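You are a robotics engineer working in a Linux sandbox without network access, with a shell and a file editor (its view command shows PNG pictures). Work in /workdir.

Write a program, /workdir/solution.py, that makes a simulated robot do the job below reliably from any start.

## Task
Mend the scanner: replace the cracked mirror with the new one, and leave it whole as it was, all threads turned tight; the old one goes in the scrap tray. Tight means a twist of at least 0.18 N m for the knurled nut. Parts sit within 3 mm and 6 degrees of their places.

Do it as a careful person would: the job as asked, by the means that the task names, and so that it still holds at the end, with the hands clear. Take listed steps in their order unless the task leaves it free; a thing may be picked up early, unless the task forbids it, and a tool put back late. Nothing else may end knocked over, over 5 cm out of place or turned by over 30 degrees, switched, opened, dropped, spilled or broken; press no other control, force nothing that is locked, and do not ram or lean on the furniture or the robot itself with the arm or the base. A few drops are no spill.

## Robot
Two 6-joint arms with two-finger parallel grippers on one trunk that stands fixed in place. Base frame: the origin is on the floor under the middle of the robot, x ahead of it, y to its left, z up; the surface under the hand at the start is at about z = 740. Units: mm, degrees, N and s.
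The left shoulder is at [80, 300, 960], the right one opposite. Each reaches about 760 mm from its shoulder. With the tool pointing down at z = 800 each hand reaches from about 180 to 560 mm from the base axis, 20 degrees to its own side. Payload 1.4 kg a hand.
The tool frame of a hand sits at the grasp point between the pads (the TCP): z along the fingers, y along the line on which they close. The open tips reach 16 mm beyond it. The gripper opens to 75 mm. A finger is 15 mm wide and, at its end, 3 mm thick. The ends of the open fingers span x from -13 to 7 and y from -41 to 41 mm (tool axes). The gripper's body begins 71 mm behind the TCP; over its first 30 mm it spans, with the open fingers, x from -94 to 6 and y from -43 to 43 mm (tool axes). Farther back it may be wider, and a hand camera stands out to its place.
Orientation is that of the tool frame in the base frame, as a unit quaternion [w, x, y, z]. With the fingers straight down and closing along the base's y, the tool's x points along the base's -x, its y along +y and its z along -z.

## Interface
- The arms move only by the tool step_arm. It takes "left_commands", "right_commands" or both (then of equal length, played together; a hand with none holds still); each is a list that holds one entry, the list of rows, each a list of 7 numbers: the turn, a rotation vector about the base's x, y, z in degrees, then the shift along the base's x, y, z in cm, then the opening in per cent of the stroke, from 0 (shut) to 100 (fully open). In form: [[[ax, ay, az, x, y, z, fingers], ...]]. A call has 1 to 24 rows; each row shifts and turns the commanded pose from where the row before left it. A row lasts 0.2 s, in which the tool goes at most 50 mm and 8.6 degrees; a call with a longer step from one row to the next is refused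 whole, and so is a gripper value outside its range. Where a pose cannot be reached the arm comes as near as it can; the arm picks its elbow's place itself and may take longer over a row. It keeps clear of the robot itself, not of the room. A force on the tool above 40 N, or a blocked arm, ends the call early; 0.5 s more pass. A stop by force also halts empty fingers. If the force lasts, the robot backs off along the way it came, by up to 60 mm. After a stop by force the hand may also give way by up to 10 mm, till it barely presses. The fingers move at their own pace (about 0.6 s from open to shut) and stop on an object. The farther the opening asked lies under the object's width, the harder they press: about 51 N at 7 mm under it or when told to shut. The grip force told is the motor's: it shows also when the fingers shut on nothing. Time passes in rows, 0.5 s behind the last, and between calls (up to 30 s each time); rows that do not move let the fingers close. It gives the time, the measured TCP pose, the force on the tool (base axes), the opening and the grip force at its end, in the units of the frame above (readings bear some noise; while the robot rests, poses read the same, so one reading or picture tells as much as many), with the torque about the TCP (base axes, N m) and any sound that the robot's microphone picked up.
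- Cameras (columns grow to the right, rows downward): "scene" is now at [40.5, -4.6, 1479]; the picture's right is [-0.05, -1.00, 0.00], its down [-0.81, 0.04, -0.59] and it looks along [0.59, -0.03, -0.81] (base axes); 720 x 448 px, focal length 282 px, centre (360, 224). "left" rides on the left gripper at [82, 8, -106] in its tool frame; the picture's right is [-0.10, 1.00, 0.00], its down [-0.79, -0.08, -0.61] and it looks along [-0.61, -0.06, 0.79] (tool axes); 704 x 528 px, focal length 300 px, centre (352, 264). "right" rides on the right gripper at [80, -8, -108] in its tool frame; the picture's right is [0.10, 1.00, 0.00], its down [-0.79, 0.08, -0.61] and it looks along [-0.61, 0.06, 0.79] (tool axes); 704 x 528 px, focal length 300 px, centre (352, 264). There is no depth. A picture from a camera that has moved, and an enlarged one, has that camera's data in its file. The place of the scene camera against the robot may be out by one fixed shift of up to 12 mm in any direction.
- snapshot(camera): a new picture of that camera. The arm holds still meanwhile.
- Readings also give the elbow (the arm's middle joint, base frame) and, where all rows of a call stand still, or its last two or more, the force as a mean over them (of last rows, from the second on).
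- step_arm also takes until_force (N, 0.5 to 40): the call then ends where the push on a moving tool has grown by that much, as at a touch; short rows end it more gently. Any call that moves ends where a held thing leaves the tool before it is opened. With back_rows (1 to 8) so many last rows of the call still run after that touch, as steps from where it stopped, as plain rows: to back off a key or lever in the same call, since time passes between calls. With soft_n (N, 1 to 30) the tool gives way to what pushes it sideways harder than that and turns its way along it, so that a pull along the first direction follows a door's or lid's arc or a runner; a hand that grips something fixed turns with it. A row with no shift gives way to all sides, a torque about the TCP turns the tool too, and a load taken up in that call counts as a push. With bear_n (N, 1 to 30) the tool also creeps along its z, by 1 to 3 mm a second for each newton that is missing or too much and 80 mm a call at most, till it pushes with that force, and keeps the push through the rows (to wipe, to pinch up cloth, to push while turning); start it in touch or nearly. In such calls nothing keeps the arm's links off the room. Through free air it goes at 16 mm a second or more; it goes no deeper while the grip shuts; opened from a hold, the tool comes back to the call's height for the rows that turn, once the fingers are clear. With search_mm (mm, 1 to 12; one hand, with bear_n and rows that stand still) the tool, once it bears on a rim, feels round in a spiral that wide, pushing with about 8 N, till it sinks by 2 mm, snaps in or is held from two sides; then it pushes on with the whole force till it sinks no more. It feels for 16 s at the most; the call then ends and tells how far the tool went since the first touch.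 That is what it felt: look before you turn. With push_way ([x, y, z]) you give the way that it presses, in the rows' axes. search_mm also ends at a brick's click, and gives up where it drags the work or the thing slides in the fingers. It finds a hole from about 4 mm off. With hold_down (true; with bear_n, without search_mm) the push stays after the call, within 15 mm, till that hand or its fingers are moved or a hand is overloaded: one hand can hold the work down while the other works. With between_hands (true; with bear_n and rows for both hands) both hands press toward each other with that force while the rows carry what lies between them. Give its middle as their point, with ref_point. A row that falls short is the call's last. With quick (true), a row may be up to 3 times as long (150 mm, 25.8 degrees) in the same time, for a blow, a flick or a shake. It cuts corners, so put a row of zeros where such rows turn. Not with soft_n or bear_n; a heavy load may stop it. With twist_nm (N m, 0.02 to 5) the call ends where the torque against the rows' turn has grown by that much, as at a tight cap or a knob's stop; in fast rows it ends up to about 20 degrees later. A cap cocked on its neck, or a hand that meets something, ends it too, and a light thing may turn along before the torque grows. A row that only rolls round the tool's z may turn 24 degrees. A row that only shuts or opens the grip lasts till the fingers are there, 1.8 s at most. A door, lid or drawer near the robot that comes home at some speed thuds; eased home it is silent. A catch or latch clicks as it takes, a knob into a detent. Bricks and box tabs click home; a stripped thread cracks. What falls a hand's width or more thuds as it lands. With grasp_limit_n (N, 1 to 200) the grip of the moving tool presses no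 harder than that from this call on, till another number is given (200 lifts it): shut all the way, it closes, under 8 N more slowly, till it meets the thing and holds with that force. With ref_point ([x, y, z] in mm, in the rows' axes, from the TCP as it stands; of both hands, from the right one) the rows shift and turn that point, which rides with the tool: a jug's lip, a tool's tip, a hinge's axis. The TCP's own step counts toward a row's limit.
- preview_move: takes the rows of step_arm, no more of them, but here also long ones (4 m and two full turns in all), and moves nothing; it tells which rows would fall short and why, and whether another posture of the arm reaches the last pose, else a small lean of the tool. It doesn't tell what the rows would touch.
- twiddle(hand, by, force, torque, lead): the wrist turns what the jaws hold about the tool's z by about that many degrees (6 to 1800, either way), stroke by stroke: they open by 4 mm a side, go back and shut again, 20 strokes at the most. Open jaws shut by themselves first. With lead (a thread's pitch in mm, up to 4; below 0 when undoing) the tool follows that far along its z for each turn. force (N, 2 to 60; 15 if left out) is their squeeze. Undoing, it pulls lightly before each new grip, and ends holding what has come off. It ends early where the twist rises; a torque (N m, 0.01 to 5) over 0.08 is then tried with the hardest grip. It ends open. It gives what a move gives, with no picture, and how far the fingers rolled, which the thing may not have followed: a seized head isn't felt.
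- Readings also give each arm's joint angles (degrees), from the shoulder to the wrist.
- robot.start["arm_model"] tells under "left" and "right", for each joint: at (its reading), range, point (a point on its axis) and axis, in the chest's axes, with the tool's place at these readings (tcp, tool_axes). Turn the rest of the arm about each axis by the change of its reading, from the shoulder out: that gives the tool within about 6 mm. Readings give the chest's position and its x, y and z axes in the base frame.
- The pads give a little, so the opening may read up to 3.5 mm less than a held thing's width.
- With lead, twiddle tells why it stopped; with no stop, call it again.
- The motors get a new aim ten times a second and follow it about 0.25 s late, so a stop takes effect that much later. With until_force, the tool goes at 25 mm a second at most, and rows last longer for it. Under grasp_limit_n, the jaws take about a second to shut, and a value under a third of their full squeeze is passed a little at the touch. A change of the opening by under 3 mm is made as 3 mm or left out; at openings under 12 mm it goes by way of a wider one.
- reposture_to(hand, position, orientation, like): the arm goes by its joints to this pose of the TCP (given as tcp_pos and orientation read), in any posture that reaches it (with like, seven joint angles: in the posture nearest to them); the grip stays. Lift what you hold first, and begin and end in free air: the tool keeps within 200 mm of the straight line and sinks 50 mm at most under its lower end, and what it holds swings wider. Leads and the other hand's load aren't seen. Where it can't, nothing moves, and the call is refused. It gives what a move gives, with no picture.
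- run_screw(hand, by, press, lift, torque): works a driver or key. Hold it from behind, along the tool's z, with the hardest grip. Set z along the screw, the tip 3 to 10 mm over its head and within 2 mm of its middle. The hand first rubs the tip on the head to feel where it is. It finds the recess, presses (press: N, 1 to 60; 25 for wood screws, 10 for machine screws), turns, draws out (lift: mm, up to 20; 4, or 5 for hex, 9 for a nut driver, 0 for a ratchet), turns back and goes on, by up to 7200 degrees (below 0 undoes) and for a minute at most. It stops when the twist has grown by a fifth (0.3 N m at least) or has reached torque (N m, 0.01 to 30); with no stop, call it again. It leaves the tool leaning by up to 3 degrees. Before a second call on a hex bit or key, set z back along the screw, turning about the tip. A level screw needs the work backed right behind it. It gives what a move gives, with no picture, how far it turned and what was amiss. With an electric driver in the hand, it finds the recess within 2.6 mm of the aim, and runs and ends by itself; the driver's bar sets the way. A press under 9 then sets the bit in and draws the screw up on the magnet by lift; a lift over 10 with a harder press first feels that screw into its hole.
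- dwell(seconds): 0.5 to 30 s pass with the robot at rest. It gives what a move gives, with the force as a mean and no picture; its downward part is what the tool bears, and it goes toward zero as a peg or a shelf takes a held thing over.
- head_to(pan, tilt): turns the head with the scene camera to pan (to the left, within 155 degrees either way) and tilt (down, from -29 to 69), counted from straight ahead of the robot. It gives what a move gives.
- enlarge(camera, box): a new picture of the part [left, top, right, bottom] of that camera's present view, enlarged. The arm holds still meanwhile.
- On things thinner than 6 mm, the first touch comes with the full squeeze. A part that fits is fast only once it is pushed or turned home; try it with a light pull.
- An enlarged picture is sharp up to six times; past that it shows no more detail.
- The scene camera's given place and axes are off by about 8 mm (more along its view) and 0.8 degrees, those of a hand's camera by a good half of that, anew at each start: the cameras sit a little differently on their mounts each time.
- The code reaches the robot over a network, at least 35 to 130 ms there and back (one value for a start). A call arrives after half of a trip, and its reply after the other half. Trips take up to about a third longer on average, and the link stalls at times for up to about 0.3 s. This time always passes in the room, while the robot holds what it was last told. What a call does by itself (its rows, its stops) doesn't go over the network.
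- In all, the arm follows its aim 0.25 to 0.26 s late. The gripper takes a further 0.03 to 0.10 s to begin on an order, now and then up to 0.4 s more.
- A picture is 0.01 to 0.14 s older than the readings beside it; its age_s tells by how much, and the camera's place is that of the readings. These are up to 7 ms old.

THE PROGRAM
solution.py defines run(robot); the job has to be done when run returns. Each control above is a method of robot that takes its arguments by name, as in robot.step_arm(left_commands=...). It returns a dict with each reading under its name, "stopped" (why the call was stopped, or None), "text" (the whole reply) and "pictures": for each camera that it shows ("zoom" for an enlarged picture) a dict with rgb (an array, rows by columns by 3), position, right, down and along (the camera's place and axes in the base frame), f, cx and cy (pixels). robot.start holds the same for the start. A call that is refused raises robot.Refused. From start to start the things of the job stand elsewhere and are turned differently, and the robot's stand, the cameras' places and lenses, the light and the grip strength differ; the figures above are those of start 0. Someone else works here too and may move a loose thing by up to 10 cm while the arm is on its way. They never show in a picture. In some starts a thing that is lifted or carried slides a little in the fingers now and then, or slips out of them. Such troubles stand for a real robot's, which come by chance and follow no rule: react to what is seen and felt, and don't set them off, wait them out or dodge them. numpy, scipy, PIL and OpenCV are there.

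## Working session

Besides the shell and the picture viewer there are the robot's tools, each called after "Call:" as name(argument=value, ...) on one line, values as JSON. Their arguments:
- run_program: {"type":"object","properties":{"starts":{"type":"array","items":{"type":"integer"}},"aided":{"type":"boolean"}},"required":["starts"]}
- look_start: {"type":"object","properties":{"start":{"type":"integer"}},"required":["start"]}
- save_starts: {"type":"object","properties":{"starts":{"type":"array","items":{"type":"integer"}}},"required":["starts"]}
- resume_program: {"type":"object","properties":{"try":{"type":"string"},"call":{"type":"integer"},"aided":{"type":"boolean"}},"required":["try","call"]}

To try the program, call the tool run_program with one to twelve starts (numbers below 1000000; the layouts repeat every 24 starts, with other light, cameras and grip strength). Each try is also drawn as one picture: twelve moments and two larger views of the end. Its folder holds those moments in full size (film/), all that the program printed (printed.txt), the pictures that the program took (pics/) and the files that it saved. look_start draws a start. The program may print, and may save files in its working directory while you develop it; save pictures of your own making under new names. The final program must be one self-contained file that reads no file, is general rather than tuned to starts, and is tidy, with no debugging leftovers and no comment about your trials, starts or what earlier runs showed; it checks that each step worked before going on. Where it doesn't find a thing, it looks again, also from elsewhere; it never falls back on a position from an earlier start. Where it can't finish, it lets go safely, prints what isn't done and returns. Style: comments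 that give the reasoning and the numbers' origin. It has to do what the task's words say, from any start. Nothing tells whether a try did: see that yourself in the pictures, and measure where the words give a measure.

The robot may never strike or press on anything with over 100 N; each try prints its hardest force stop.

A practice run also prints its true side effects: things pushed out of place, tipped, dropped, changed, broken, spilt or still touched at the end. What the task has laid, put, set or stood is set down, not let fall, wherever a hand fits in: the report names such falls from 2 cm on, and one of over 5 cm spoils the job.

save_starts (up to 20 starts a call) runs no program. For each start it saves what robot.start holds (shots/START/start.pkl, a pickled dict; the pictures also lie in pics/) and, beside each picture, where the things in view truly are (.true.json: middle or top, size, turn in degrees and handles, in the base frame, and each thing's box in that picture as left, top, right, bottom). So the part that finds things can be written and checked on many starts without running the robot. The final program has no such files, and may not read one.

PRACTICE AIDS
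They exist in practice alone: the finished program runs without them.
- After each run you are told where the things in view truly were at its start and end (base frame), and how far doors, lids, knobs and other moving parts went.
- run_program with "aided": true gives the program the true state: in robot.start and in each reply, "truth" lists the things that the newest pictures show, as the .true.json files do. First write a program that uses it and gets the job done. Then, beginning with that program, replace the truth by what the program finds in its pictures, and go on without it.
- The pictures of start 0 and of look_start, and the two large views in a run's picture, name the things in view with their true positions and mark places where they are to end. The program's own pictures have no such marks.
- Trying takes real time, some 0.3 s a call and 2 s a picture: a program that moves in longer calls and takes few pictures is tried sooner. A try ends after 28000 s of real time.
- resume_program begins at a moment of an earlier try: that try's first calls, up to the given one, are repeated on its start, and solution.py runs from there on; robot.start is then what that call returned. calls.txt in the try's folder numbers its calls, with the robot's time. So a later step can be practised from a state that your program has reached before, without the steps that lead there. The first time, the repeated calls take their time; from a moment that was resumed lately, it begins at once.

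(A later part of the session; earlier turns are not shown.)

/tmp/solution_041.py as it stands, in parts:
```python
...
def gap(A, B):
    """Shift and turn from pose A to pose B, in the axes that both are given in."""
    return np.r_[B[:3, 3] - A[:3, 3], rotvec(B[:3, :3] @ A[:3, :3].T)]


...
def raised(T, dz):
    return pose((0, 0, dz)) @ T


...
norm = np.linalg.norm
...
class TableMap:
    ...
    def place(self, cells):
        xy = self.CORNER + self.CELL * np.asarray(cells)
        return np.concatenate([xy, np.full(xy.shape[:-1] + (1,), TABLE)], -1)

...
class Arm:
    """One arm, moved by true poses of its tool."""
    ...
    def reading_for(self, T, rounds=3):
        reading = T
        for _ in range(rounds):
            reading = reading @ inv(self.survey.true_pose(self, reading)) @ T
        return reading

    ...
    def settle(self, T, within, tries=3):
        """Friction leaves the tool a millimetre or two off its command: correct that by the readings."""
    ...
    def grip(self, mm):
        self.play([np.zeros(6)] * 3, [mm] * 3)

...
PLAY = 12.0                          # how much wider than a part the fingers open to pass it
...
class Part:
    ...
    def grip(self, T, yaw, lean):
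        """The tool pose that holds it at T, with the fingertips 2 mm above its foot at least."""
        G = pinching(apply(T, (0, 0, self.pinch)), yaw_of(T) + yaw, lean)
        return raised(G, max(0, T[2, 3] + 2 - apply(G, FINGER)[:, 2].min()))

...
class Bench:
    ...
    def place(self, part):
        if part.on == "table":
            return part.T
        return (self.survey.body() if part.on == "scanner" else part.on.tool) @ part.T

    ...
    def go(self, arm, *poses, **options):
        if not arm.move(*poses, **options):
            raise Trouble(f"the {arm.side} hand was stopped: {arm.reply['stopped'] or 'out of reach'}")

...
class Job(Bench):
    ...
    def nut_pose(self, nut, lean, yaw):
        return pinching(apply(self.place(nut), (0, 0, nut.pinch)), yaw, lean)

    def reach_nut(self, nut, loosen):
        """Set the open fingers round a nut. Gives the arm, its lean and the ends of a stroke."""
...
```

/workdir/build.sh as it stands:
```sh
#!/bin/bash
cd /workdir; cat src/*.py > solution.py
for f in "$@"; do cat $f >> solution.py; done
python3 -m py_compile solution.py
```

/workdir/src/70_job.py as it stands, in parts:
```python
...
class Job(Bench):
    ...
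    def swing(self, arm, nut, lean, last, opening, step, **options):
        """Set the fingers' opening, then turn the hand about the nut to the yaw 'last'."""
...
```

Call:
run_program(starts=[12,13,14,15,16,17,18,19,20,21,22,23])

```text
start 12: the program ran to its end; ended at 1515 s after 858 calls; force stops 0; side effects: none; picture: runs/041_start12/film.png
truly, at the start (base frame, mm): scanner body middle [391.0, 4.0, 800.0], turned -97.0 degrees; mirror middle [460.0, -276.0, 764.0], turned -122.0 degrees; light shield middle [391.0, 4.0, 795.0], turned -97.0 degrees; scanner window middle [391.0, 4.0, 812.0], turned -97.0 degrees; laser head middle [391.0, 4.0, 854.0], turned -97.0 degrees; knurled nut middle [398.0, 56.0, 854.0], turned -97.0 degrees; knurled nut middle [385.0, -47.0, 854.0], turned -97.0 degrees; cracked mirror middle [391.0, 4.0, 810.0], turned -97.0 degrees; scan scrap top [471.0, 218.0, 744.0], turned -124.0 degrees; scrap tray middle [471.0, 218.0, 755.0], turned -124.0 degrees; leaflet middle [678.0, -206.0, 873.0], turned -107.0 degrees
truly, at the end (base frame, mm): scanner body middle [391.0, 4.0, 800.0], turned -97.0 degrees; light shield middle [391.0, 4.0, 795.0], turned -96.0 degrees; scanner window middle [391.0, 4.0, 812.0], turned -49.0 degrees; laser head middle [391.0, 4.0, 854.0], turned -97.0 degrees; knurled nut middle [397.0, 56.0, 854.0], turned -55.0 degrees; knurled nut middle [384.0, -47.0, 854.0], turned -97.0 degrees; cracked mirror middle [473.0, 221.0, 768.0], turned 55.0 degrees; scan scrap top [471.0, 218.0, 744.0], turned -124.0 degrees
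While trying to fit the window: the window has been moved.
A nut is tight: the twist read 0.32 N m.
A nut is tight: the twist read 0.39 N m.
The scanner is mended.

start 13: the program ran to its end; ended at 1378 s after 783 calls; force stops 0; side effects: none; picture: runs/041_start13/film.png
truly, at the start (base frame, mm): scanner body middle [473.0, -190.0, 800.0], turned -73.0 degrees; mirror middle [429.0, -433.0, 764.0], turned -102.0 degrees; light shield middle [473.0, -190.0, 795.0], turned -73.0 degrees; scanner window middle [473.0, -190.0, 812.0], turned -73.0 degrees; laser head middle [473.0, -190.0, 854.0], turned -73.0 degrees; knurled nut middle [459.0, -140.0, 854.0], turned -73.0 degrees; knurled nut middle [488.0, -240.0, 854.0], turned -73.0 degrees; cracked mirror middle [473.0, -190.0, 810.0], turned -73.0 degrees; scan scrap top [476.0, 23.0, 744.0], turned -89.0 degrees; scrap tray middle [476.0, 23.0, 755.0], turned -89.0 degrees; leaflet middle [689.0, -280.0, 873.0], turned -84.0 degrees
truly, at the end (base frame, mm): scanner body middle [473.0, -190.0, 800.0], turned -73.0 degrees; mirror middle [473.0, -190.0, 810.0], turned -73.0 degrees; light shield middle [472.0, -191.0, 795.0], turned -74.0 degrees; scanner window middle [472.0, -190.0, 812.0], turned -75.0 degrees; laser head middle [472.0, -190.0, 854.0], turned -74.0 degrees; knurled nut middle [458.0, -140.0, 854.0], turned -32.0 degrees; knurled nut middle [488.0, -240.0, 854.0], turned -32.0 degrees; cracked mirror middle [479.0, 24.0, 768.0], turned -98.0 degrees; scan scrap top [476.0, 23.0, 744.0], turned -89.0 degrees
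While trying to fit the window: the window has been moved.
A nut is tight: the twist read 0.34 N m.
A nut is tight: the twist read 0.41 N m.
The scanner is mended.

start 14: the program ran to its end; ended at 1549 s after 863 calls; force stops 0; side effects: none; picture: runs/041_start14/film.png
truly, at the start (base frame, mm): scanner body middle [446.0, -252.0, 800.0], turned -82.0 degrees; mirror middle [598.0, -288.0, 764.0], turned -109.0 degrees; light shield middle [446.0, -252.0, 795.0], turned -82.0 degrees; scanner window middle [446.0, -252.0, 812.0], turned -82.0 degrees; laser head middle [445.0, -252.0, 854.0], turned -82.0 degrees; knurled nut middle [438.0, -201.0, 854.0], turned -82.0 degrees; knurled nut middle [453.0, -304.0, 854.0], turned -82.0 degrees; scan scrap top [362.0, -64.0, 744.0], turned 157.0 degrees; scrap tray middle [362.0, -64.0, 755.0], turned 157.0 degrees
truly, at the end (base frame, mm): scanner body middle [445.0, -252.0, 800.0], turned -82.0 degrees; mirror middle [445.0, -252.0, 810.0], turned -82.0 degrees; light shield middle [444.0, -252.0, 795.0], turned -79.0 degrees; scanner window middle [445.0, -253.0, 812.0], turned -2.0 degrees; laser head middle [445.0, -253.0, 854.0], turned -82.0 degrees; knurled nut middle [438.0, -201.0, 854.0], turned -41.0 degrees; knurled nut middle [452.0, -304.0, 854.0], turned -46.0 degrees; cracked mirror middle [363.0, -63.0, 768.0], turned 156.0 degrees; scan scrap top [362.0, -64.0, 744.0], turned 157.0 degrees
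While trying to take the laser head off: the right hand was stopped: stopped in row 8 (right hand): the held thing left the tool; the commanded pose is now the measured one.
While trying to fit the window: the window has been moved.
While trying to fit the laser head: the right hand was stopped: stopped in row 9 (right hand): the held thing left the tool; the commanded pose is now the measured one.
A nut is tight: the twist read 0.38 N m.
A nut is tight: the twist read 0.36 N m.
The scanner is mended.

start 15: the program ran to its end; ended at 1514 s after 853 calls; force stops 0; side effects: none; picture: runs/041_start15/film.png
truly, at the start (base frame, mm): scanner body middle [477.0, -151.0, 800.0], turned -146.0 degrees; mirror middle [434.0, -335.0, 764.0], turned 20.0 degrees; light shield middle [477.0, -151.0, 795.0], turned -146.0 degrees; scanner window middle [477.0, -151.0, 812.0], turned -146.0 degrees; laser head middle [477.0, -151.0, 854.0], turned -146.0 degrees; knurled nut middle [520.0, -122.0, 854.0], turned -146.0 degrees; knurled nut middle [433.0, -180.0, 854.0], turned -146.0 degrees; scan scrap top [527.0, 54.0, 744.0], turned -84.0 degrees; scrap tray middle [527.0, 54.0, 755.0], turned -84.0 degrees
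truly, at the end (base frame, mm): scanner body middle [477.0, -151.0, 800.0], turned -146.0 degrees; mirror middle [477.0, -151.0, 810.0], turned -146.0 degrees; light shield middle [477.0, -151.0, 795.0], turned -146.0 degrees; scanner window middle [476.0, -152.0, 812.0], turned -145.0 degrees; laser head middle [476.0, -151.0, 854.0], turned -146.0 degrees; knurled nut middle [520.0, -122.0, 854.0], turned -46.0 degrees; knurled nut middle [434.0, -180.0, 854.0], turned -101.0 degrees; cracked mirror middle [530.0, 60.0, 768.0], turned -4.0 degrees; scan scrap top [527.0, 54.0, 744.0], turned -84.0 degrees
A nut is tight: the twist read 0.36 N m.
A nut is tight: the twist read 0.32 N m.
The scanner is mended.

start 16: the program ran to its end; ended at 1496 s after 815 calls; force stops 0; side effects: none; picture: runs/041_start16/film.png
truly, at the start (base frame, mm): scanner body middle [434.0, -220.0, 800.0], turned -106.0 degrees; mirror middle [427.0, -437.0, 764.0], turned -59.0 degrees; light shield middle [434.0, -220.0, 795.0], turned -106.0 degrees; scanner window middle [434.0, -220.0, 812.0], turned -106.0 degrees; laser head middle [434.0, -220.0, 854.0], turned -106.0 degrees; knurled nut middle [449.0, -170.0, 854.0], turned -106.0 degrees; knurled nut middle [419.0, -270.0, 854.0], turned -106.0 degrees; cracked mirror middle [434.0, -220.0, 810.0], turned -106.0 degrees; scan scrap top [450.0, 107.0, 744.0], turned -74.0 degrees; scrap tray middle [450.0, 107.0, 755.0], turned -74.0 degrees; leaflet middle [728.0, -264.0, 873.0], turned -91.0 degrees
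truly, at the end (base frame, mm): scanner body middle [434.0, -219.0, 800.0], turned -105.0 degrees; mirror middle [433.0, -219.0, 810.0], turned -106.0 degrees; light shield middle [432.0, -219.0, 795.0], turned -106.0 degrees; scanner window middle [433.0, -219.0, 812.0], turned -107.0 degrees; laser head middle [433.0, -219.0, 854.0], turned -105.0 degrees; knurled nut middle [447.0, -169.0, 854.0], turned -62.0 degrees; knurled nut middle [420.0, -269.0, 854.0], turned -67.0 degrees; cracked mirror middle [454.0, 112.0, 768.0], turned -74.0 degrees; scan scrap top [450.0, 108.0, 744.0], turned -74.0 degrees
While trying to fit the laser head: the right hand was stopped: stopped in row 9 (right hand): the held thing left the tool; the commanded pose is now the measured one.
A nut is tight: the twist read 0.37 N m.
A nut is tight: the twist read 0.39 N m.
The scanner is mended.

start 17: the program ran to its end; ended at 1382 s after 801 calls; force stops 0; side effects: none; picture: runs/041_start17/film.png
truly, at the start (base frame, mm): scanner body middle [354.0, -163.0, 800.0], turned -73.0 degrees; mirror middle [482.0, -333.0, 764.0], turned -143.0 degrees; light shield middle [354.0, -163.0, 795.0], turned -73.0 degrees; scanner window middle [354.0, -163.0, 812.0], turned -73.0 degrees; laser head middle [354.0, -163.0, 854.0], turned -73.0 degrees; knurled nut middle [340.0, -113.0, 854.0], turned -73.0 degrees; knurled nut middle [369.0, -213.0, 854.0], turned -73.0 degrees; cracked mirror middle [354.0, -163.0, 810.0], turned -73.0 degrees; scan scrap top [428.0, 6.0, 744.0], turned -96.0 degrees; scrap tray middle [428.0, 6.0, 755.0], turned -96.0 degrees
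truly, at the end (base frame, mm): scanner body middle [354.0, -163.0, 800.0], turned -74.0 degrees; mirror middle [354.0, -163.0, 810.0], turned -74.0 degrees; light shield middle [353.0, -164.0, 795.0], turned -73.0 degrees; scanner window middle [353.0, -163.0, 812.0], turned -74.0 degrees; laser head middle [354.0, -163.0, 854.0], turned -74.0 degrees; knurled nut middle [339.0, -113.0, 854.0], turned -30.0 degrees; knurled nut middle [368.0, -213.0, 854.0], turned -59.0 degrees; cracked mirror middle [430.0, 8.0, 768.0], turned -64.0 degrees; scan scrap top [428.0, 6.0, 744.0], turned -96.0 degrees
While trying to take a nut off: the place for the nut is taken.
While trying to put a nut on and turn it tight: the right hand was stopped: stopped in row 8 (right hand): the held thing left the tool; the commanded pose is now the measured one.
A nut is tight: the twist read 0.39 N m.
A nut is tight: the twist read 0.39 N m.
The scanner is mended.

start 18: the program ran to its end; ended at 1293 s after 763 calls; force stops 0; side effects: none; picture: runs/041_start18/film.png
truly, at the start (base frame, mm): scanner body middle [372.0, -414.0, 800.0], turned -117.0 degrees; mirror middle [576.0, -180.0, 764.0], turned 173.0 degrees; light shield middle [372.0, -414.0, 795.0], turned -117.0 degrees; scanner window middle [372.0, -414.0, 812.0], turned -117.0 degrees; laser head middle [372.0, -414.0, 854.0], turned -117.0 degrees; knurled nut middle [396.0, -367.0, 854.0], turned -117.0 degrees; knurled nut middle [349.0, -460.0, 854.0], turned -117.0 degrees; cracked mirror middle [372.0, -414.0, 810.0], turned -117.0 degrees; scan scrap top [478.0, -12.0, 744.0], turned -87.0 degrees; scrap tray middle [478.0, -12.0, 755.0], turned -87.0 degrees
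truly, at the end (base frame, mm): scanner body middle [372.0, -413.0, 800.0], turned -117.0 degrees; mirror middle [372.0, -413.0, 810.0], turned -117.0 degrees; light shield middle [372.0, -412.0, 795.0], turned -117.0 degrees; scanner window middle [372.0, -413.0, 812.0], turned -117.0 degrees; laser head middle [372.0, -414.0, 854.0], turned -117.0 degrees; knurled nut middle [396.0, -367.0, 854.0], turned -74.0 degrees; knurled nut middle [348.0, -460.0, 854.0], turned -71.0 degrees; cracked mirror middle [480.0, -11.0, 768.0], turned -97.0 degrees; scan scrap top [478.0, -12.0, 744.0], turned -87.0 degrees
A nut is tight: the twist read 0.38 N m.
A nut is tight: the twist read 0.35 N m.
The scanner is mended.

start 19: the program ran to its end; ended at 1376 s after 795 calls; force stops 0; side effects: none; picture: runs/041_start19/film.png
truly, at the start (base frame, mm): scanner body middle [473.0, -259.0, 800.0], turned -115.0 degrees; mirror middle [486.0, -134.0, 764.0], turned -116.0 degrees; light shield middle [473.0, -259.0, 795.0], turned -115.0 degrees; scanner window middle [473.0, -259.0, 812.0], turned -115.0 degrees; laser head middle [472.0, -259.0, 854.0], turned -115.0 degrees; knurled nut middle [494.0, -212.0, 854.0], turned -115.0 degrees; knurled nut middle [451.0, -306.0, 854.0], turned -115.0 degrees; cracked mirror middle [473.0, -259.0, 810.0], turned -115.0 degrees; scan scrap top [309.0, 15.0, 744.0], turned -19.0 degrees; scrap tray middle [309.0, 15.0, 755.0], turned -19.0 degrees
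truly, at the end (base frame, mm): scanner body middle [472.0, -259.0, 800.0], turned -115.0 degrees; mirror middle [472.0, -258.0, 810.0], turned -114.0 degrees; light shield middle [472.0, -257.0, 795.0], turned -115.0 degrees; scanner window middle [472.0, -258.0, 812.0], turned -115.0 degrees; laser head middle [472.0, -259.0, 854.0], turned -115.0 degrees; knurled nut middle [494.0, -211.0, 854.0], turned -81.0 degrees; knurled nut middle [450.0, -306.0, 854.0], turned -80.0 degrees; cracked mirror middle [311.0, 15.0, 768.0], turned 163.0 degrees; scan scrap top [309.0, 15.0, 744.0], turned -19.0 degrees
A nut is tight: the twist read 0.38 N m.
While trying to put a nut on and turn it tight: the hand has no room to fit the nut.
A nut is tight: the twist read 0.46 N m.
The scanner is mended.

start 20: the program ran to its end; ended at 1587 s after 874 calls; force stops 0; side effects: none; picture: runs/041_start20/film.png
truly, at the start (base frame, mm): scanner body middle [504.0, -324.0, 800.0], turned -135.0 degrees; mirror middle [689.0, -470.0, 764.0], turned 83.0 degrees; light shield middle [504.0, -324.0, 795.0], turned -135.0 degrees; scanner window middle [504.0, -324.0, 812.0], turned -135.0 degrees; laser head middle [504.0, -324.0, 854.0], turned -135.0 degrees; knurled nut middle [540.0, -287.0, 854.0], turned -135.0 degrees; knurled nut middle [467.0, -361.0, 854.0], turned -135.0 degrees; cracked mirror middle [504.0, -324.0, 810.0], turned -135.0 degrees; scan scrap top [527.0, -99.0, 744.0], turned -91.0 degrees; scrap tray middle [527.0, -99.0, 755.0], turned -91.0 degrees
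truly, at the end (base frame, mm): scanner body middle [504.0, -324.0, 800.0], turned -136.0 degrees; mirror middle [503.0, -324.0, 810.0], turned -137.0 degrees; light shield middle [503.0, -325.0, 795.0], turned -139.0 degrees; scanner window middle [504.0, -325.0, 812.0], turned -138.0 degrees; laser head middle [504.0, -324.0, 854.0], turned -136.0 degrees; knurled nut middle [541.0, -288.0, 854.0], turned 15.0 degrees; knurled nut middle [466.0, -360.0, 854.0], turned -101.0 degrees; cracked mirror middle [528.0, -99.0, 768.0], turned -151.0 degrees; scan scrap top [527.0, -99.0, 744.0], turned -91.0 degrees
A nut is tight: the twist read 0.36 N m.
A nut is tight: the twist read 0.36 N m.
The scanner is mended.

start 21: the program ran to its end; ended at 1639 s after 851 calls; force stops 0; side effects: none; picture: runs/041_start21/film.png
truly, at the start (base frame, mm): scanner body middle [527.0, -145.0, 800.0], turned -118.0 degrees; mirror middle [382.0, -282.0, 764.0], turned 35.0 degrees; light shield middle [527.0, -145.0, 795.0], turned -118.0 degrees; scanner window middle [527.0, -145.0, 812.0], turned -118.0 degrees; laser head middle [527.0, -145.0, 854.0], turned -118.0 degrees; knurled nut middle [552.0, -99.0, 854.0], turned -118.0 degrees; knurled nut middle [503.0, -190.0, 854.0], turned -118.0 degrees; cracked mirror middle [527.0, -145.0, 810.0], turned -118.0 degrees; scan scrap top [402.0, 37.0, 744.0], turned -120.0 degrees; scrap tray middle [402.0, 37.0, 755.0], turned -120.0 degrees
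truly, at the end (base frame, mm): scanner body middle [525.0, -140.0, 800.0], turned -123.0 degrees; mirror middle [525.0, -140.0, 810.0], turned -122.0 degrees; light shield middle [525.0, -139.0, 795.0], turned -122.0 degrees; scanner window middle [525.0, -140.0, 812.0], turned -117.0 degrees; laser head middle [525.0, -140.0, 854.0], turned -123.0 degrees; knurled nut middle [553.0, -96.0, 854.0], turned -24.0 degrees; knurled nut middle [497.0, -184.0, 854.0], turned -90.0 degrees; cracked mirror middle [402.0, 37.0, 768.0], turned -149.0 degrees; scan scrap top [402.0, 38.0, 744.0], turned -120.0 degrees
While trying to fit the window: the window has been moved.
A nut is tight: the twist read 0.36 N m.
A nut is tight: the twist read 0.36 N m.
The scanner is mended.

start 22: the program ran to its end; ended at 1304 s after 755 calls; force stops 0; side effects: none; picture: runs/041_start22/film.png
truly, at the start (base frame, mm): scanner body middle [462.0, -192.0, 800.0], turned -50.0 degrees; mirror middle [352.0, -350.0, 764.0], turned 3.0 degrees; light shield middle [462.0, -192.0, 795.0], turned -50.0 degrees; scanner window middle [462.0, -192.0, 812.0], turned -50.0 degrees; laser head middle [462.0, -192.0, 854.0], turned -50.0 degrees; knurled nut middle [429.0, -152.0, 854.0], turned -50.0 degrees; knurled nut middle [496.0, -232.0, 854.0], turned -50.0 degrees; cracked mirror middle [462.0, -192.0, 810.0], turned -50.0 degrees; scan scrap top [499.0, -19.0, 744.0], turned 77.0 degrees; scrap tray middle [499.0, -19.0, 755.0], turned 77.0 degrees
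truly, at the end (base frame, mm): scanner body middle [463.0, -191.0, 800.0], turned -52.0 degrees; mirror middle [463.0, -191.0, 810.0], turned -52.0 degrees; light shield middle [462.0, -192.0, 795.0], turned -52.0 degrees; scanner window middle [462.0, -191.0, 812.0], turned -52.0 degrees; laser head middle [463.0, -191.0, 854.0], turned -52.0 degrees; knurled nut middle [431.0, -150.0, 854.0], turned -15.0 degrees; knurled nut middle [495.0, -231.0, 854.0], turned -8.0 degrees; cracked mirror middle [498.0, -17.0, 768.0], turned 80.0 degrees; scan scrap top [499.0, -19.0, 744.0], turned 77.0 degrees
A nut is tight: the twist read 0.38 N m.
A nut is tight: the twist read 0.38 N m.
The scanner is mended.

start 23: the program ran to its end; ended at 1637 s after 874 calls; force stops 0; side effects: none; picture: runs/041_start23/film.png
truly, at the start (base frame, mm): scanner body middle [524.0, -147.0, 800.0], turned -54.0 degrees; mirror middle [403.0, -167.0, 764.0], turned -113.0 degrees; light shield middle [524.0, -147.0, 795.0], turned -54.0 degrees; scanner window middle [524.0, -147.0, 812.0], turned -54.0 degrees; laser head middle [524.0, -147.0, 854.0], turned -54.0 degrees; knurled nut middle [493.0, -104.0, 854.0], turned -54.0 degrees; knurled nut middle [554.0, -189.0, 854.0], turned -54.0 degrees; cracked mirror middle [524.0, -147.0, 810.0], turned -54.0 degrees; scan scrap top [446.0, 116.0, 744.0], turned -104.0 degrees; scrap tray middle [446.0, 116.0, 755.0], turned -104.0 degrees
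truly, at the end (base frame, mm): scanner body middle [523.0, -147.0, 800.0], turned -55.0 degrees; mirror middle [523.0, -147.0, 810.0], turned -55.0 degrees; light shield middle [523.0, -148.0, 795.0], turned -56.0 degrees; scanner window middle [523.0, -148.0, 812.0], turned -53.0 degrees; laser head middle [524.0, -147.0, 854.0], turned -55.0 degrees; knurled nut middle [493.0, -105.0, 854.0], turned 98.0 degrees; knurled nut middle [553.0, -190.0, 854.0], turned 41.0 degrees; cracked mirror middle [448.0, 122.0, 768.0], turned -25.0 degrees; scan scrap top [446.0, 116.0, 744.0], turned -104.0 degrees
A nut is tight: the twist read 0.32 N m.
A nut is tight: the twist read 0.37 N m.
The scanner is mended.
```

```bash
cd /workdir; python3 - <<'E'
import glob,re,numpy as np
for f in sorted(glob.glob('runs/040_start*/trace.txt')):
    t=open(f).read()
    for part in t.split('=== step')[1:]:
        if 'turn it tight' not in part.split('\n')[0] or '> tighten' not in part: continue
        a,b=part.split('> tighten')[:2]
        sw=re.findall(r'< swing \w+ nut (\d+) \S+ (\S+) .*Tz (\S+)',a)
        fw=[float(x[2]) for x in sw if float(x[1])<30]; bk=[float(x[2]) for x in sw if float(x[1])>30]
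        print(f[14:17],'lean',sw[0][0],'fwd med %.2f'%np.median(fw),'back med %.2f'%np.median(bk),'| tighten',re.findall(r'< swing.*= \((\w+) (\S+)\).*Tz (\S+)',b))
E
ls runs/041_start12/film runs/041_start12/pics | tail -8
```

```text
120 lean 15 fwd med 0.08 back med -0.04 | tighten [('False', '6.4', '0.04'), ('True', '8.5', '-0.05')]
120 lean 15 fwd med 0.04 back med -0.04 | tighten [('False', '17.8', '-0.11'), ('True', '21.0', '0.00')]
121 lean 15 fwd med 0.07 back med -0.04 | tighten [('False', '9.0', '-0.01'), ('True', '28.6', '-0.08'), ('False', '0.7', '-0.08'), ('True', '5.4', '-0.07')]
121 lean 15 fwd med 0.06 back med -0.04 | tighten [('False', '13.9', '-0.02'), ('True', '21.9', '-0.01')]
122 lean 15 fwd med 0.06 back med -0.04 | tighten [('False', '4.2', '0.04'), ('True', '14.2', '-0.01')]
122 lean 15 fwd med 0.09 back med -0.04 | tighten [('False', '9.9', '-0.06'), ('True', '14.2', '-0.06')]
123 lean 15 fwd med 0.05 back med -0.03 | tighten [('False', '7.2', '0.02'), ('True', '10.9', '0.00')]
123 lean 20 fwd med 0.04 back med -0.04 | tighten [('False', '10.9', '-0.05'), ('True', '29.2', '-0.03')]
124 lean 15 fwd med 0.07 back med -0.05 | tighten [('False', '8.1', '-0.01'), ('True', '13.4', '-0.03')]
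124 lean 20 fwd med 0.04 back med -0.04 | tighten [('False', '2.5', '-0.03'), ('True', '22.3', '-0.01'), ('False', '0.9', '-0.05'), ('True', '2.2', '-0.09')]
125 lean 20 fwd med 0.04 back med -0.03 | tighten [('False', '8.0', '-0.10'), ('True', '26.6', '-0.05')]
125 lean 35 fwd med 0.07 back med -0.04 | tighten [('False', '4.2', '0.01'), ('True', '19.3', '-0.01')]
126 lean 15 fwd med 0.07 back med -0.06 | tighten [('False', '9.1', '-0.02'), ('True', '17.8', '-0.05')]
126 lean 15 fwd med 0.07 back med -0.04 | tighten [('False', '9.1', '-0.07'), ('True', '12.2', '-0.06')]
127 lean 25 fwd med 0.07 back med -0.05 | tighten [('False', '12.2', '-0.04'), ('True', '33.2', '-0.04'), ('False', '0.5', '-0.07'), ('True', '18.8', '-0.03')]
127 lean 15 fwd med 0.07 back med -0.04 | tighten [('False', '9.5', '-0.01'), ('True', '16.1', '-0.03')]
128 lean 10 fwd med 0.06 back med -0.04 | tighten [('False', '7.0', '-0.08'), ('True', '25.4', '-0.03')]
128 lean 15 fwd med 0.06 back med -0.06 | tighten [('False', '10.2', '0.01'), ('True', '14.8', '-0.01')]
129 lean 15 fwd med 0.04 back med -0.06 | tighten [('False', '8.5', '-0.09'), ('True', '15.0', '-0.04')]
129 lean 15 fwd med 0.04 back med -0.05 | tighten [('False', '5.4', '-0.08'), ('True', '12.0', '-0.04')]
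130 lean 15 fwd med 0.07 back med -0.03 | tighten [('False', '4.5', '0.00'), ('True', '10.9', '-0.06')]
130 lean 15 fwd med 0.07 back med -0.04 | tighten [('False', '5.4', '-0.06'), ('True', '12.3', '-0.04')]
131 lean 15 fwd med 0.03 back med -0.05 | tighten [('False', '10.4', '-0.04'), ('True', '29.8', '-0.05'), ('False', '1.2', '-0.07'), ('True', '7.8', '0.01')]
131 lean 10 fwd med 0.07 back med -0.04 | tighten [('False', '12.6', '-0.04'), ('True', '22.6', '-0.01')]
896_zoom.json
896_zoom.png
897_zoom.json
897_zoom.png
912_zoom.json
912_zoom.png
913_zoom.json
913_zoom.png
```

View /workdir/runs/041_start14/film.png

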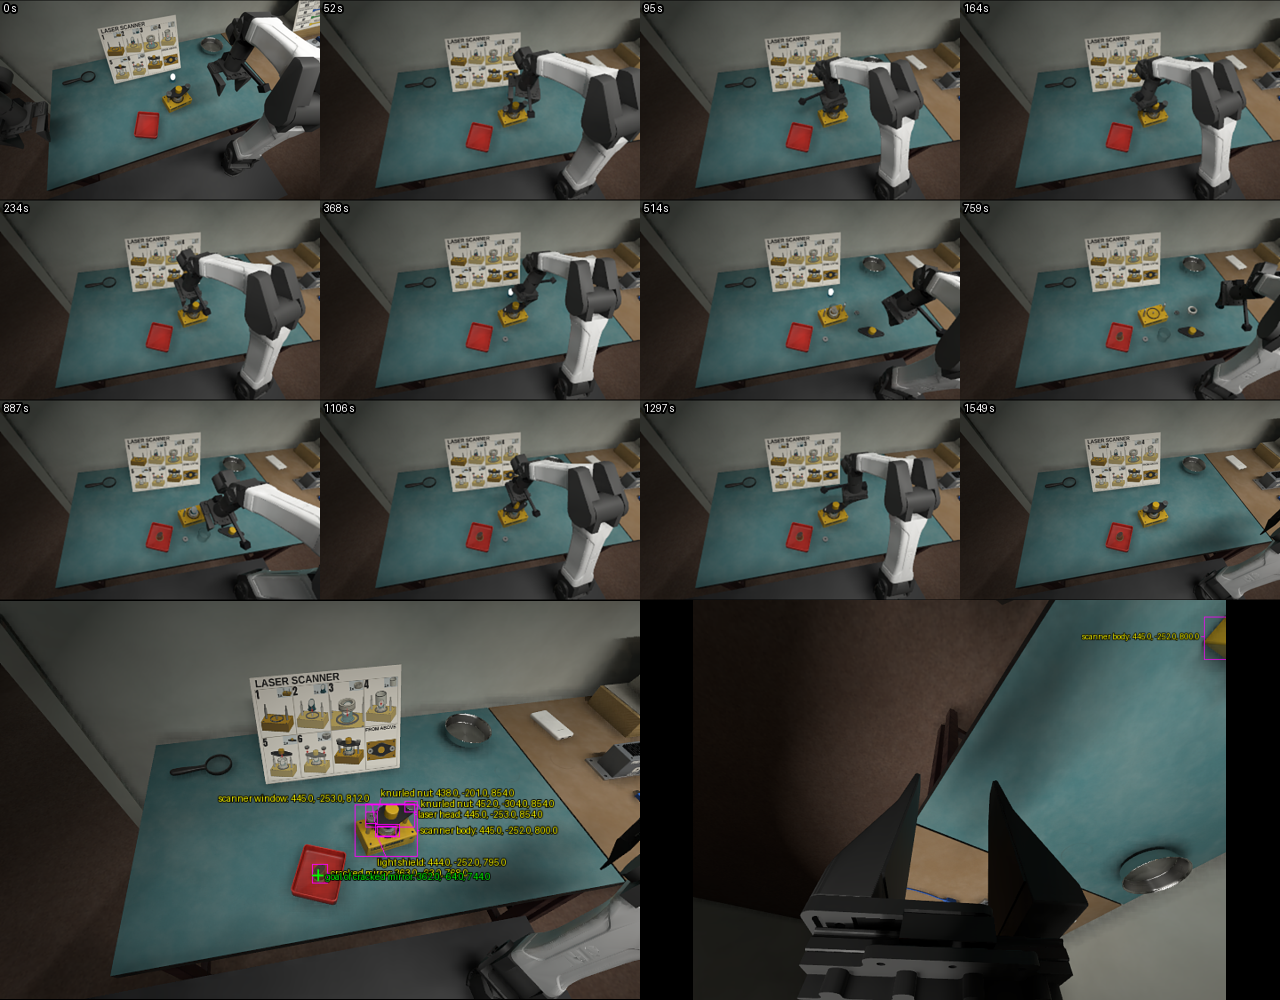

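```bash
cd /workdir && cat > dev/breakaway.py <<'E'

# ======== DEV: measure break-away twist
def breakaway(job,nut):
    arm,lean,first,last=job.reach_nut(nut,True)
    def run_steps(n,a0):
        out=[]
        for k in range(n):
            step=gap(*(arm.reading_for(job.nut_pose(nut,lean,a0+a)) for a in (2*k,2*k+2)))
            arm.play([step,np.zeros(6)]); out.append(-arm.torque[2])
        return out
    idle=run_steps(6,first)
    arm.settle(job.nut_pose(nut,lean,first+12),0.6); arm.grip(0)
    ys=[]; tw=[]
    for k in range(22):
        tw+=run_steps(1,first+12+2*k)
        ys+=[min([t for t in job.robot.truth if t['name'].endswith('nut') and 'centre' in t] or [dict(yaw=0,centre=[0,0,0])],key=lambda t:norm(np.array(t['centre'])-job.place(nut)[:3,3]))['yaw']] if False else []
    print('BREAK lean',lean,'idle %.2f'%np.mean(idle[2:]),' '.join('%d'%round(100*t) for t in tw))
    arm.grip(nut.width+PLAY); job.go(arm,raised(arm.tool,24),mm=10)
_play=Arm.play; TW=[]
_tight=Job.tighten
def tighten(self,arm,*a):
    def play(s,steps,*x,**k):
        r=_play(s,steps,*x,**k)
        if len(steps)==2 and not x: TW.append('%d'%round(100*s.torque[2]))
        elif k.get('twist_nm'): TW.append('|stop' if not r else '|free')
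        return r
    Arm.play=play
    try: _tight(self,arm,*a)
    finally: Arm.play=_play
    print('TWISTS',' '.join(TW)); TW.clear()
Job.tighten=tighten
_steps2=Job.steps
def steps(self):
    s=_steps2(self); m=[('measure',lambda n:breakaway(self,n),n) for n in self.nuts]
    return s[:1]+m if EARLY else s+m
Job.steps=steps
E
echo "EARLY=True" > /tmp/early.py; ./build.sh dev/trace.py dev/breakaway.py /tmp/early.py
```

```text
(no output)
```

Call:
run_program(starts=[12,15,23])

```text
start 12: the program ran to its end; ended at 178 s after 126 calls; force stops 0; side effects: none; picture: runs/042_start12/film.png
truly, at the start (base frame, mm): scanner body middle [391.0, 4.0, 800.0], turned -97.0 degrees; mirror middle [460.0, -276.0, 764.0], turned -122.0 degrees; light shield middle [391.0, 4.0, 795.0], turned -97.0 degrees; scanner window middle [391.0, 4.0, 812.0], turned -97.0 degrees; laser head middle [391.0, 4.0, 854.0], turned -97.0 degrees; knurled nut middle [398.0, 56.0, 854.0], turned -97.0 degrees; knurled nut middle [385.0, -47.0, 854.0], turned -97.0 degrees; cracked mirror middle [391.0, 4.0, 810.0], turned -97.0 degrees; scan scrap top [471.0, 218.0, 744.0], turned -124.0 degrees; scrap tray middle [471.0, 218.0, 755.0], turned -124.0 degrees; leaflet middle [678.0, -206.0, 873.0], turned -107.0 degrees
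truly, at the end (base frame, mm): scanner body middle [391.0, 4.0, 800.0], turned -97.0 degrees; mirror middle [460.0, -276.0, 764.0], turned -122.0 degrees; light shield middle [391.0, 4.0, 795.0], turned -97.0 degrees; scanner window middle [391.0, 4.0, 812.0], turned -97.0 degrees; laser head middle [391.0, 4.0, 854.0], turned -97.0 degrees; knurled nut middle [398.0, 56.0, 854.0], turned -54.0 degrees; knurled nut middle [385.0, -47.0, 854.0], turned -55.0 degrees; cracked mirror middle [391.0, 4.0, 810.0], turned -97.0 degrees; scan scrap top [471.0, 218.0, 744.0], turned -124.0 degrees
BREAK lean 15 idle 0.00 11 3 3 6 2 5 5 6 -1 5 1 1 0 3 4 2 2 5 0 5 4 3
BREAK lean 20 idle 0.01 9 8 7 3 11 6 6 9 2 5 3 5 3 3 2 7 5 9 7 7 4 7
The scanner is mended.
calls 126 t 178.3

start 15: the program ran to its end; ended at 181 s after 128 calls; force stops 0; side effects: none; picture: runs/042_start15/film.png
truly, at the start (base frame, mm): scanner body middle [477.0, -151.0, 800.0], turned -146.0 degrees; mirror middle [434.0, -335.0, 764.0], turned 20.0 degrees; light shield middle [477.0, -151.0, 795.0], turned -146.0 degrees; scanner window middle [477.0, -151.0, 812.0], turned -146.0 degrees; laser head middle [477.0, -151.0, 854.0], turned -146.0 degrees; knurled nut middle [520.0, -122.0, 854.0], turned -146.0 degrees; knurled nut middle [433.0, -180.0, 854.0], turned -146.0 degrees; scan scrap top [527.0, 54.0, 744.0], turned -84.0 degrees; scrap tray middle [527.0, 54.0, 755.0], turned -84.0 degrees
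truly, at the end (base frame, mm): scanner body middle [477.0, -151.0, 800.0], turned -146.0 degrees; mirror middle [434.0, -335.0, 764.0], turned 20.0 degrees; light shield middle [477.0, -151.0, 795.0], turned -146.0 degrees; scanner window middle [477.0, -151.0, 812.0], turned -146.0 degrees; laser head middle [477.0, -151.0, 854.0], turned -146.0 degrees; knurled nut middle [520.0, -122.0, 854.0], turned -100.0 degrees; knurled nut middle [433.0, -180.0, 854.0], turned -103.0 degrees; cracked mirror middle [477.0, -151.0, 810.0], turned -146.0 degrees; scan scrap top [527.0, 54.0, 744.0], turned -84.0 degrees
BREAK lean 20 idle 0.01 5 4 10 1 8 7 5 7 7 8 3 4 2 4 4 -3 5 3 6 6 10 6
BREAK lean 15 idle 0.01 4 7 8 12 5 3 5 4 4 9 3 6 6 1 6 10 -4 4 4 6 2 5
The scanner is mended.
calls 128 t 180.8

start 23: the program ran to its end; ended at 176 s after 122 calls; force stops 0; side effects: none; picture: runs/042_start23/film.png
truly, at the start (base frame, mm): scanner body middle [524.0, -147.0, 800.0], turned -54.0 degrees; mirror middle [403.0, -167.0, 764.0], turned -113.0 degrees; light shield middle [524.0, -147.0, 795.0], turned -54.0 degrees; scanner window middle [524.0, -147.0, 812.0], turned -54.0 degrees; laser head middle [524.0, -147.0, 854.0], turned -54.0 degrees; knurled nut middle [493.0, -104.0, 854.0], turned -54.0 degrees; knurled nut middle [554.0, -189.0, 854.0], turned -54.0 degrees; cracked mirror middle [524.0, -147.0, 810.0], turned -54.0 degrees; scan scrap top [446.0, 116.0, 744.0], turned -104.0 degrees; scrap tray middle [446.0, 116.0, 755.0], turned -104.0 degrees
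truly, at the end (base frame, mm): scanner body middle [524.0, -147.0, 800.0], turned -54.0 degrees; mirror middle [403.0, -167.0, 764.0], turned -113.0 degrees; light shield middle [524.0, -147.0, 795.0], turned -54.0 degrees; scanner window middle [524.0, -146.0, 812.0], turned -54.0 degrees; laser head middle [524.0, -147.0, 854.0], turned -54.0 degrees; knurled nut middle [493.0, -104.0, 854.0], turned -11.0 degrees; knurled nut middle [554.0, -189.0, 854.0], turned -14.0 degrees; scan scrap top [446.0, 116.0, 744.0], turned -104.0 degrees
BREAK lean 10 idle 0.02 11 5 1 7 7 6 3 2 7 2 2 2 2 3 6 5 9 5 6 5 5 3
BREAK lean 25 idle 0.01 1 7 2 5 -5 5 3 6 3 -4 9 -1 1 4 7 3 11 3 7 8 9 0
The scanner is mended.
calls 122 t 175.8
```

```bash
cd /workdir && echo "EARLY=False" > /tmp/early.py; ./build.sh dev/trace.py dev/breakaway.py /tmp/early.py
```

```text
(no output)
```

Call:
run_program(starts=[12,15,23,13])

```text
start 12: the program ran to its end; ended at 1607 s after 929 calls; force stops 0; side effects: none; picture: runs/043_start12/film.png
truly, at the start (base frame, mm): scanner body middle [391.0, 4.0, 800.0], turned -97.0 degrees; mirror middle [460.0, -276.0, 764.0], turned -122.0 degrees; light shield middle [391.0, 4.0, 795.0], turned -97.0 degrees; scanner window middle [391.0, 4.0, 812.0], turned -97.0 degrees; laser head middle [391.0, 4.0, 854.0], turned -97.0 degrees; knurled nut middle [398.0, 56.0, 854.0], turned -97.0 degrees; knurled nut middle [385.0, -47.0, 854.0], turned -97.0 degrees; cracked mirror middle [391.0, 4.0, 810.0], turned -97.0 degrees; scan scrap top [471.0, 218.0, 744.0], turned -124.0 degrees; scrap tray middle [471.0, 218.0, 755.0], turned -124.0 degrees; leaflet middle [678.0, -206.0, 873.0], turned -107.0 degrees
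truly, at the end (base frame, mm): scanner body middle [390.0, 5.0, 800.0], turned -97.0 degrees; light shield middle [390.0, 4.0, 795.0], turned -95.0 degrees; scanner window middle [391.0, 5.0, 812.0], turned -95.0 degrees; laser head middle [391.0, 4.0, 854.0], turned -97.0 degrees; knurled nut middle [396.0, 56.0, 854.0], turned -11.0 degrees; knurled nut middle [384.0, -47.0, 854.0], turned -56.0 degrees; cracked mirror middle [471.0, 221.0, 768.0], turned 55.0 degrees; scan scrap top [471.0, 218.0, 744.0], turned -124.0 degrees
A nut is tight: the twist read 0.34 N m.
TWISTS |stop 23 21 25 25 23 18 15 24 29 29 37 32
A nut is tight: the twist read 0.40 N m.
TWISTS |stop 20 31 26 33 32 38 42
BREAK lean 15 idle 0.01 26 33 28 24 32 20 19 16 16 11 9 8 8 9 5 11 4 11 7 7 4 6
BREAK lean 20 idle 0.03 22 29 26 25 21 28 18 15 14 10 14 8 13 7 11 6 9 8 4 8 7 3
The scanner is mended.
calls 929 t 1606.7

start 15: the program ran to its end; ended at 1597 s after 918 calls; force stops 0; side effects: none; picture: runs/043_start15/film.png
truly, at the start (base frame, mm): scanner body middle [477.0, -151.0, 800.0], turned -146.0 degrees; mirror middle [434.0, -335.0, 764.0], turned 20.0 degrees; light shield middle [477.0, -151.0, 795.0], turned -146.0 degrees; scanner window middle [477.0, -151.0, 812.0], turned -146.0 degrees; laser head middle [477.0, -151.0, 854.0], turned -146.0 degrees; knurled nut middle [520.0, -122.0, 854.0], turned -146.0 degrees; knurled nut middle [433.0, -180.0, 854.0], turned -146.0 degrees; scan scrap top [527.0, 54.0, 744.0], turned -84.0 degrees; scrap tray middle [527.0, 54.0, 755.0], turned -84.0 degrees
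truly, at the end (base frame, mm): scanner body middle [477.0, -151.0, 800.0], turned -146.0 degrees; mirror middle [476.0, -151.0, 810.0], turned -146.0 degrees; light shield middle [476.0, -150.0, 795.0], turned -146.0 degrees; scanner window middle [477.0, -151.0, 812.0], turned -147.0 degrees; laser head middle [476.0, -150.0, 854.0], turned -146.0 degrees; knurled nut middle [520.0, -122.0, 854.0], turned -9.0 degrees; knurled nut middle [434.0, -180.0, 854.0], turned -72.0 degrees; cracked mirror middle [532.0, 59.0, 768.0], turned -5.0 degrees; scan scrap top [527.0, 54.0, 744.0], turned -84.0 degrees
A nut is tight: the twist read 0.35 N m.
TWISTS |stop 20 27 29 36 30 30 28 24 18 32 35 35
A nut is tight: the twist read 0.40 N m.
TWISTS |stop 21 27 24 27 43 36
BREAK lean 20 idle 0.02 15 23 24 26 31 35 21 25 23 22 13 14 13 8 11 13 12 7 6 12 13 1
BREAK lean 15 idle 0.02 35 25 23 13 20 29 32 26 23 20 16 15 17 16 13 -4 8 7 8 10 12 7
The scanner is mended.
calls 918 t 1597.1

start 23: the program ran to its end; ended at 1751 s after 953 calls; force stops 0; side effects: none; picture: runs/043_start23/film.png
truly, at the start (base frame, mm): scanner body middle [524.0, -147.0, 800.0], turned -54.0 degrees; mirror middle [403.0, -167.0, 764.0], turned -113.0 degrees; light shield middle [524.0, -147.0, 795.0], turned -54.0 degrees; scanner window middle [524.0, -147.0, 812.0], turned -54.0 degrees; laser head middle [524.0, -147.0, 854.0], turned -54.0 degrees; knurled nut middle [493.0, -104.0, 854.0], turned -54.0 degrees; knurled nut middle [554.0, -189.0, 854.0], turned -54.0 degrees; cracked mirror middle [524.0, -147.0, 810.0], turned -54.0 degrees; scan scrap top [446.0, 116.0, 744.0], turned -104.0 degrees; scrap tray middle [446.0, 116.0, 755.0], turned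 -104.0 degrees
truly, at the end (base frame, mm): scanner body middle [524.0, -147.0, 800.0], turned -55.0 degrees; mirror middle [524.0, -147.0, 810.0], turned -55.0 degrees; light shield middle [524.0, -148.0, 795.0], turned -57.0 degrees; scanner window middle [524.0, -147.0, 812.0], turned -53.0 degrees; laser head middle [524.0, -147.0, 854.0], turned -55.0 degrees; knurled nut middle [493.0, -105.0, 854.0], turned 134.0 degrees; knurled nut middle [554.0, -189.0, 854.0], turned 91.0 degrees; cracked mirror middle [449.0, 121.0, 768.0], turned -103.0 degrees; scan scrap top [446.0, 116.0, 744.0], turned -104.0 degrees
A nut is tight: the twist read 0.40 N m.
TWISTS |stop 19 17 26 33 29 51
A nut is tight: the twist read 0.39 N m.
TWISTS |stop 18 34 27 30 37 40
BREAK lean 15 idle 0.02 14 13 25 28 31 25 23 20 33 21 20 12 11 13 9 10 11 2 9 8 9 11
BREAK lean 25 idle 0.01 17 22 30 19 19 17 25 9 14 10 12 11 9 10 14 13 10 11 10 13 6 8
The scanner is mended.
calls 953 t 1750.8

start 13: the program ran to its end; ended at 1394 s after 828 calls; force stops 0; side effects: none; picture: runs/043_start13/film.png
truly, at the start (base frame, mm): scanner body middle [473.0, -190.0, 800.0], turned -73.0 degrees; mirror middle [429.0, -433.0, 764.0], turned -102.0 degrees; light shield middle [473.0, -190.0, 795.0], turned -73.0 degrees; scanner window middle [473.0, -190.0, 812.0], turned -73.0 degrees; laser head middle [473.0, -190.0, 854.0], turned -73.0 degrees; knurled nut middle [459.0, -140.0, 854.0], turned -73.0 degrees; knurled nut middle [488.0, -240.0, 854.0], turned -73.0 degrees; cracked mirror middle [473.0, -190.0, 810.0], turned -73.0 degrees; scan scrap top [476.0, 23.0, 744.0], turned -89.0 degrees; scrap tray middle [476.0, 23.0, 755.0], turned -89.0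 degrees; leaflet middle [689.0, -280.0, 873.0], turned -84.0 degrees
truly, at the end (base frame, mm): scanner body middle [473.0, -190.0, 800.0], turned -74.0 degrees; mirror middle [472.0, -190.0, 810.0], turned -74.0 degrees; light shield middle [472.0, -191.0, 795.0], turned -74.0 degrees; scanner window middle [472.0, -190.0, 812.0], turned -73.0 degrees; laser head middle [472.0, -190.0, 854.0], turned -73.0 degrees; knurled nut middle [458.0, -140.0, 854.0], turned 18.0 degrees; knurled nut middle [487.0, -240.0, 854.0], turned 7.0 degrees; cracked mirror middle [480.0, 24.0, 768.0], turned -102.0 degrees; scan scrap top [476.0, 23.0, 744.0], turned -89.0 degrees
A nut is tight: the twist read 0.36 N m.
TWISTS |stop 19 30 43
A nut is tight: the twist read 0.36 N m.
TWISTS |stop 19 23 34 32 41
BREAK lean 15 idle 0.03 27 29 23 20 20 16 15 10 11 11 4 9 10 8 8 4 3 1 7 5 7 8
BREAK lean 15 idle 0.02 26 21 27 11 13 21 21 25 23 20 20 14 9 9 13 11 4 15 9 8 8 7
The scanner is mended.
calls 828 t 1393.9
```

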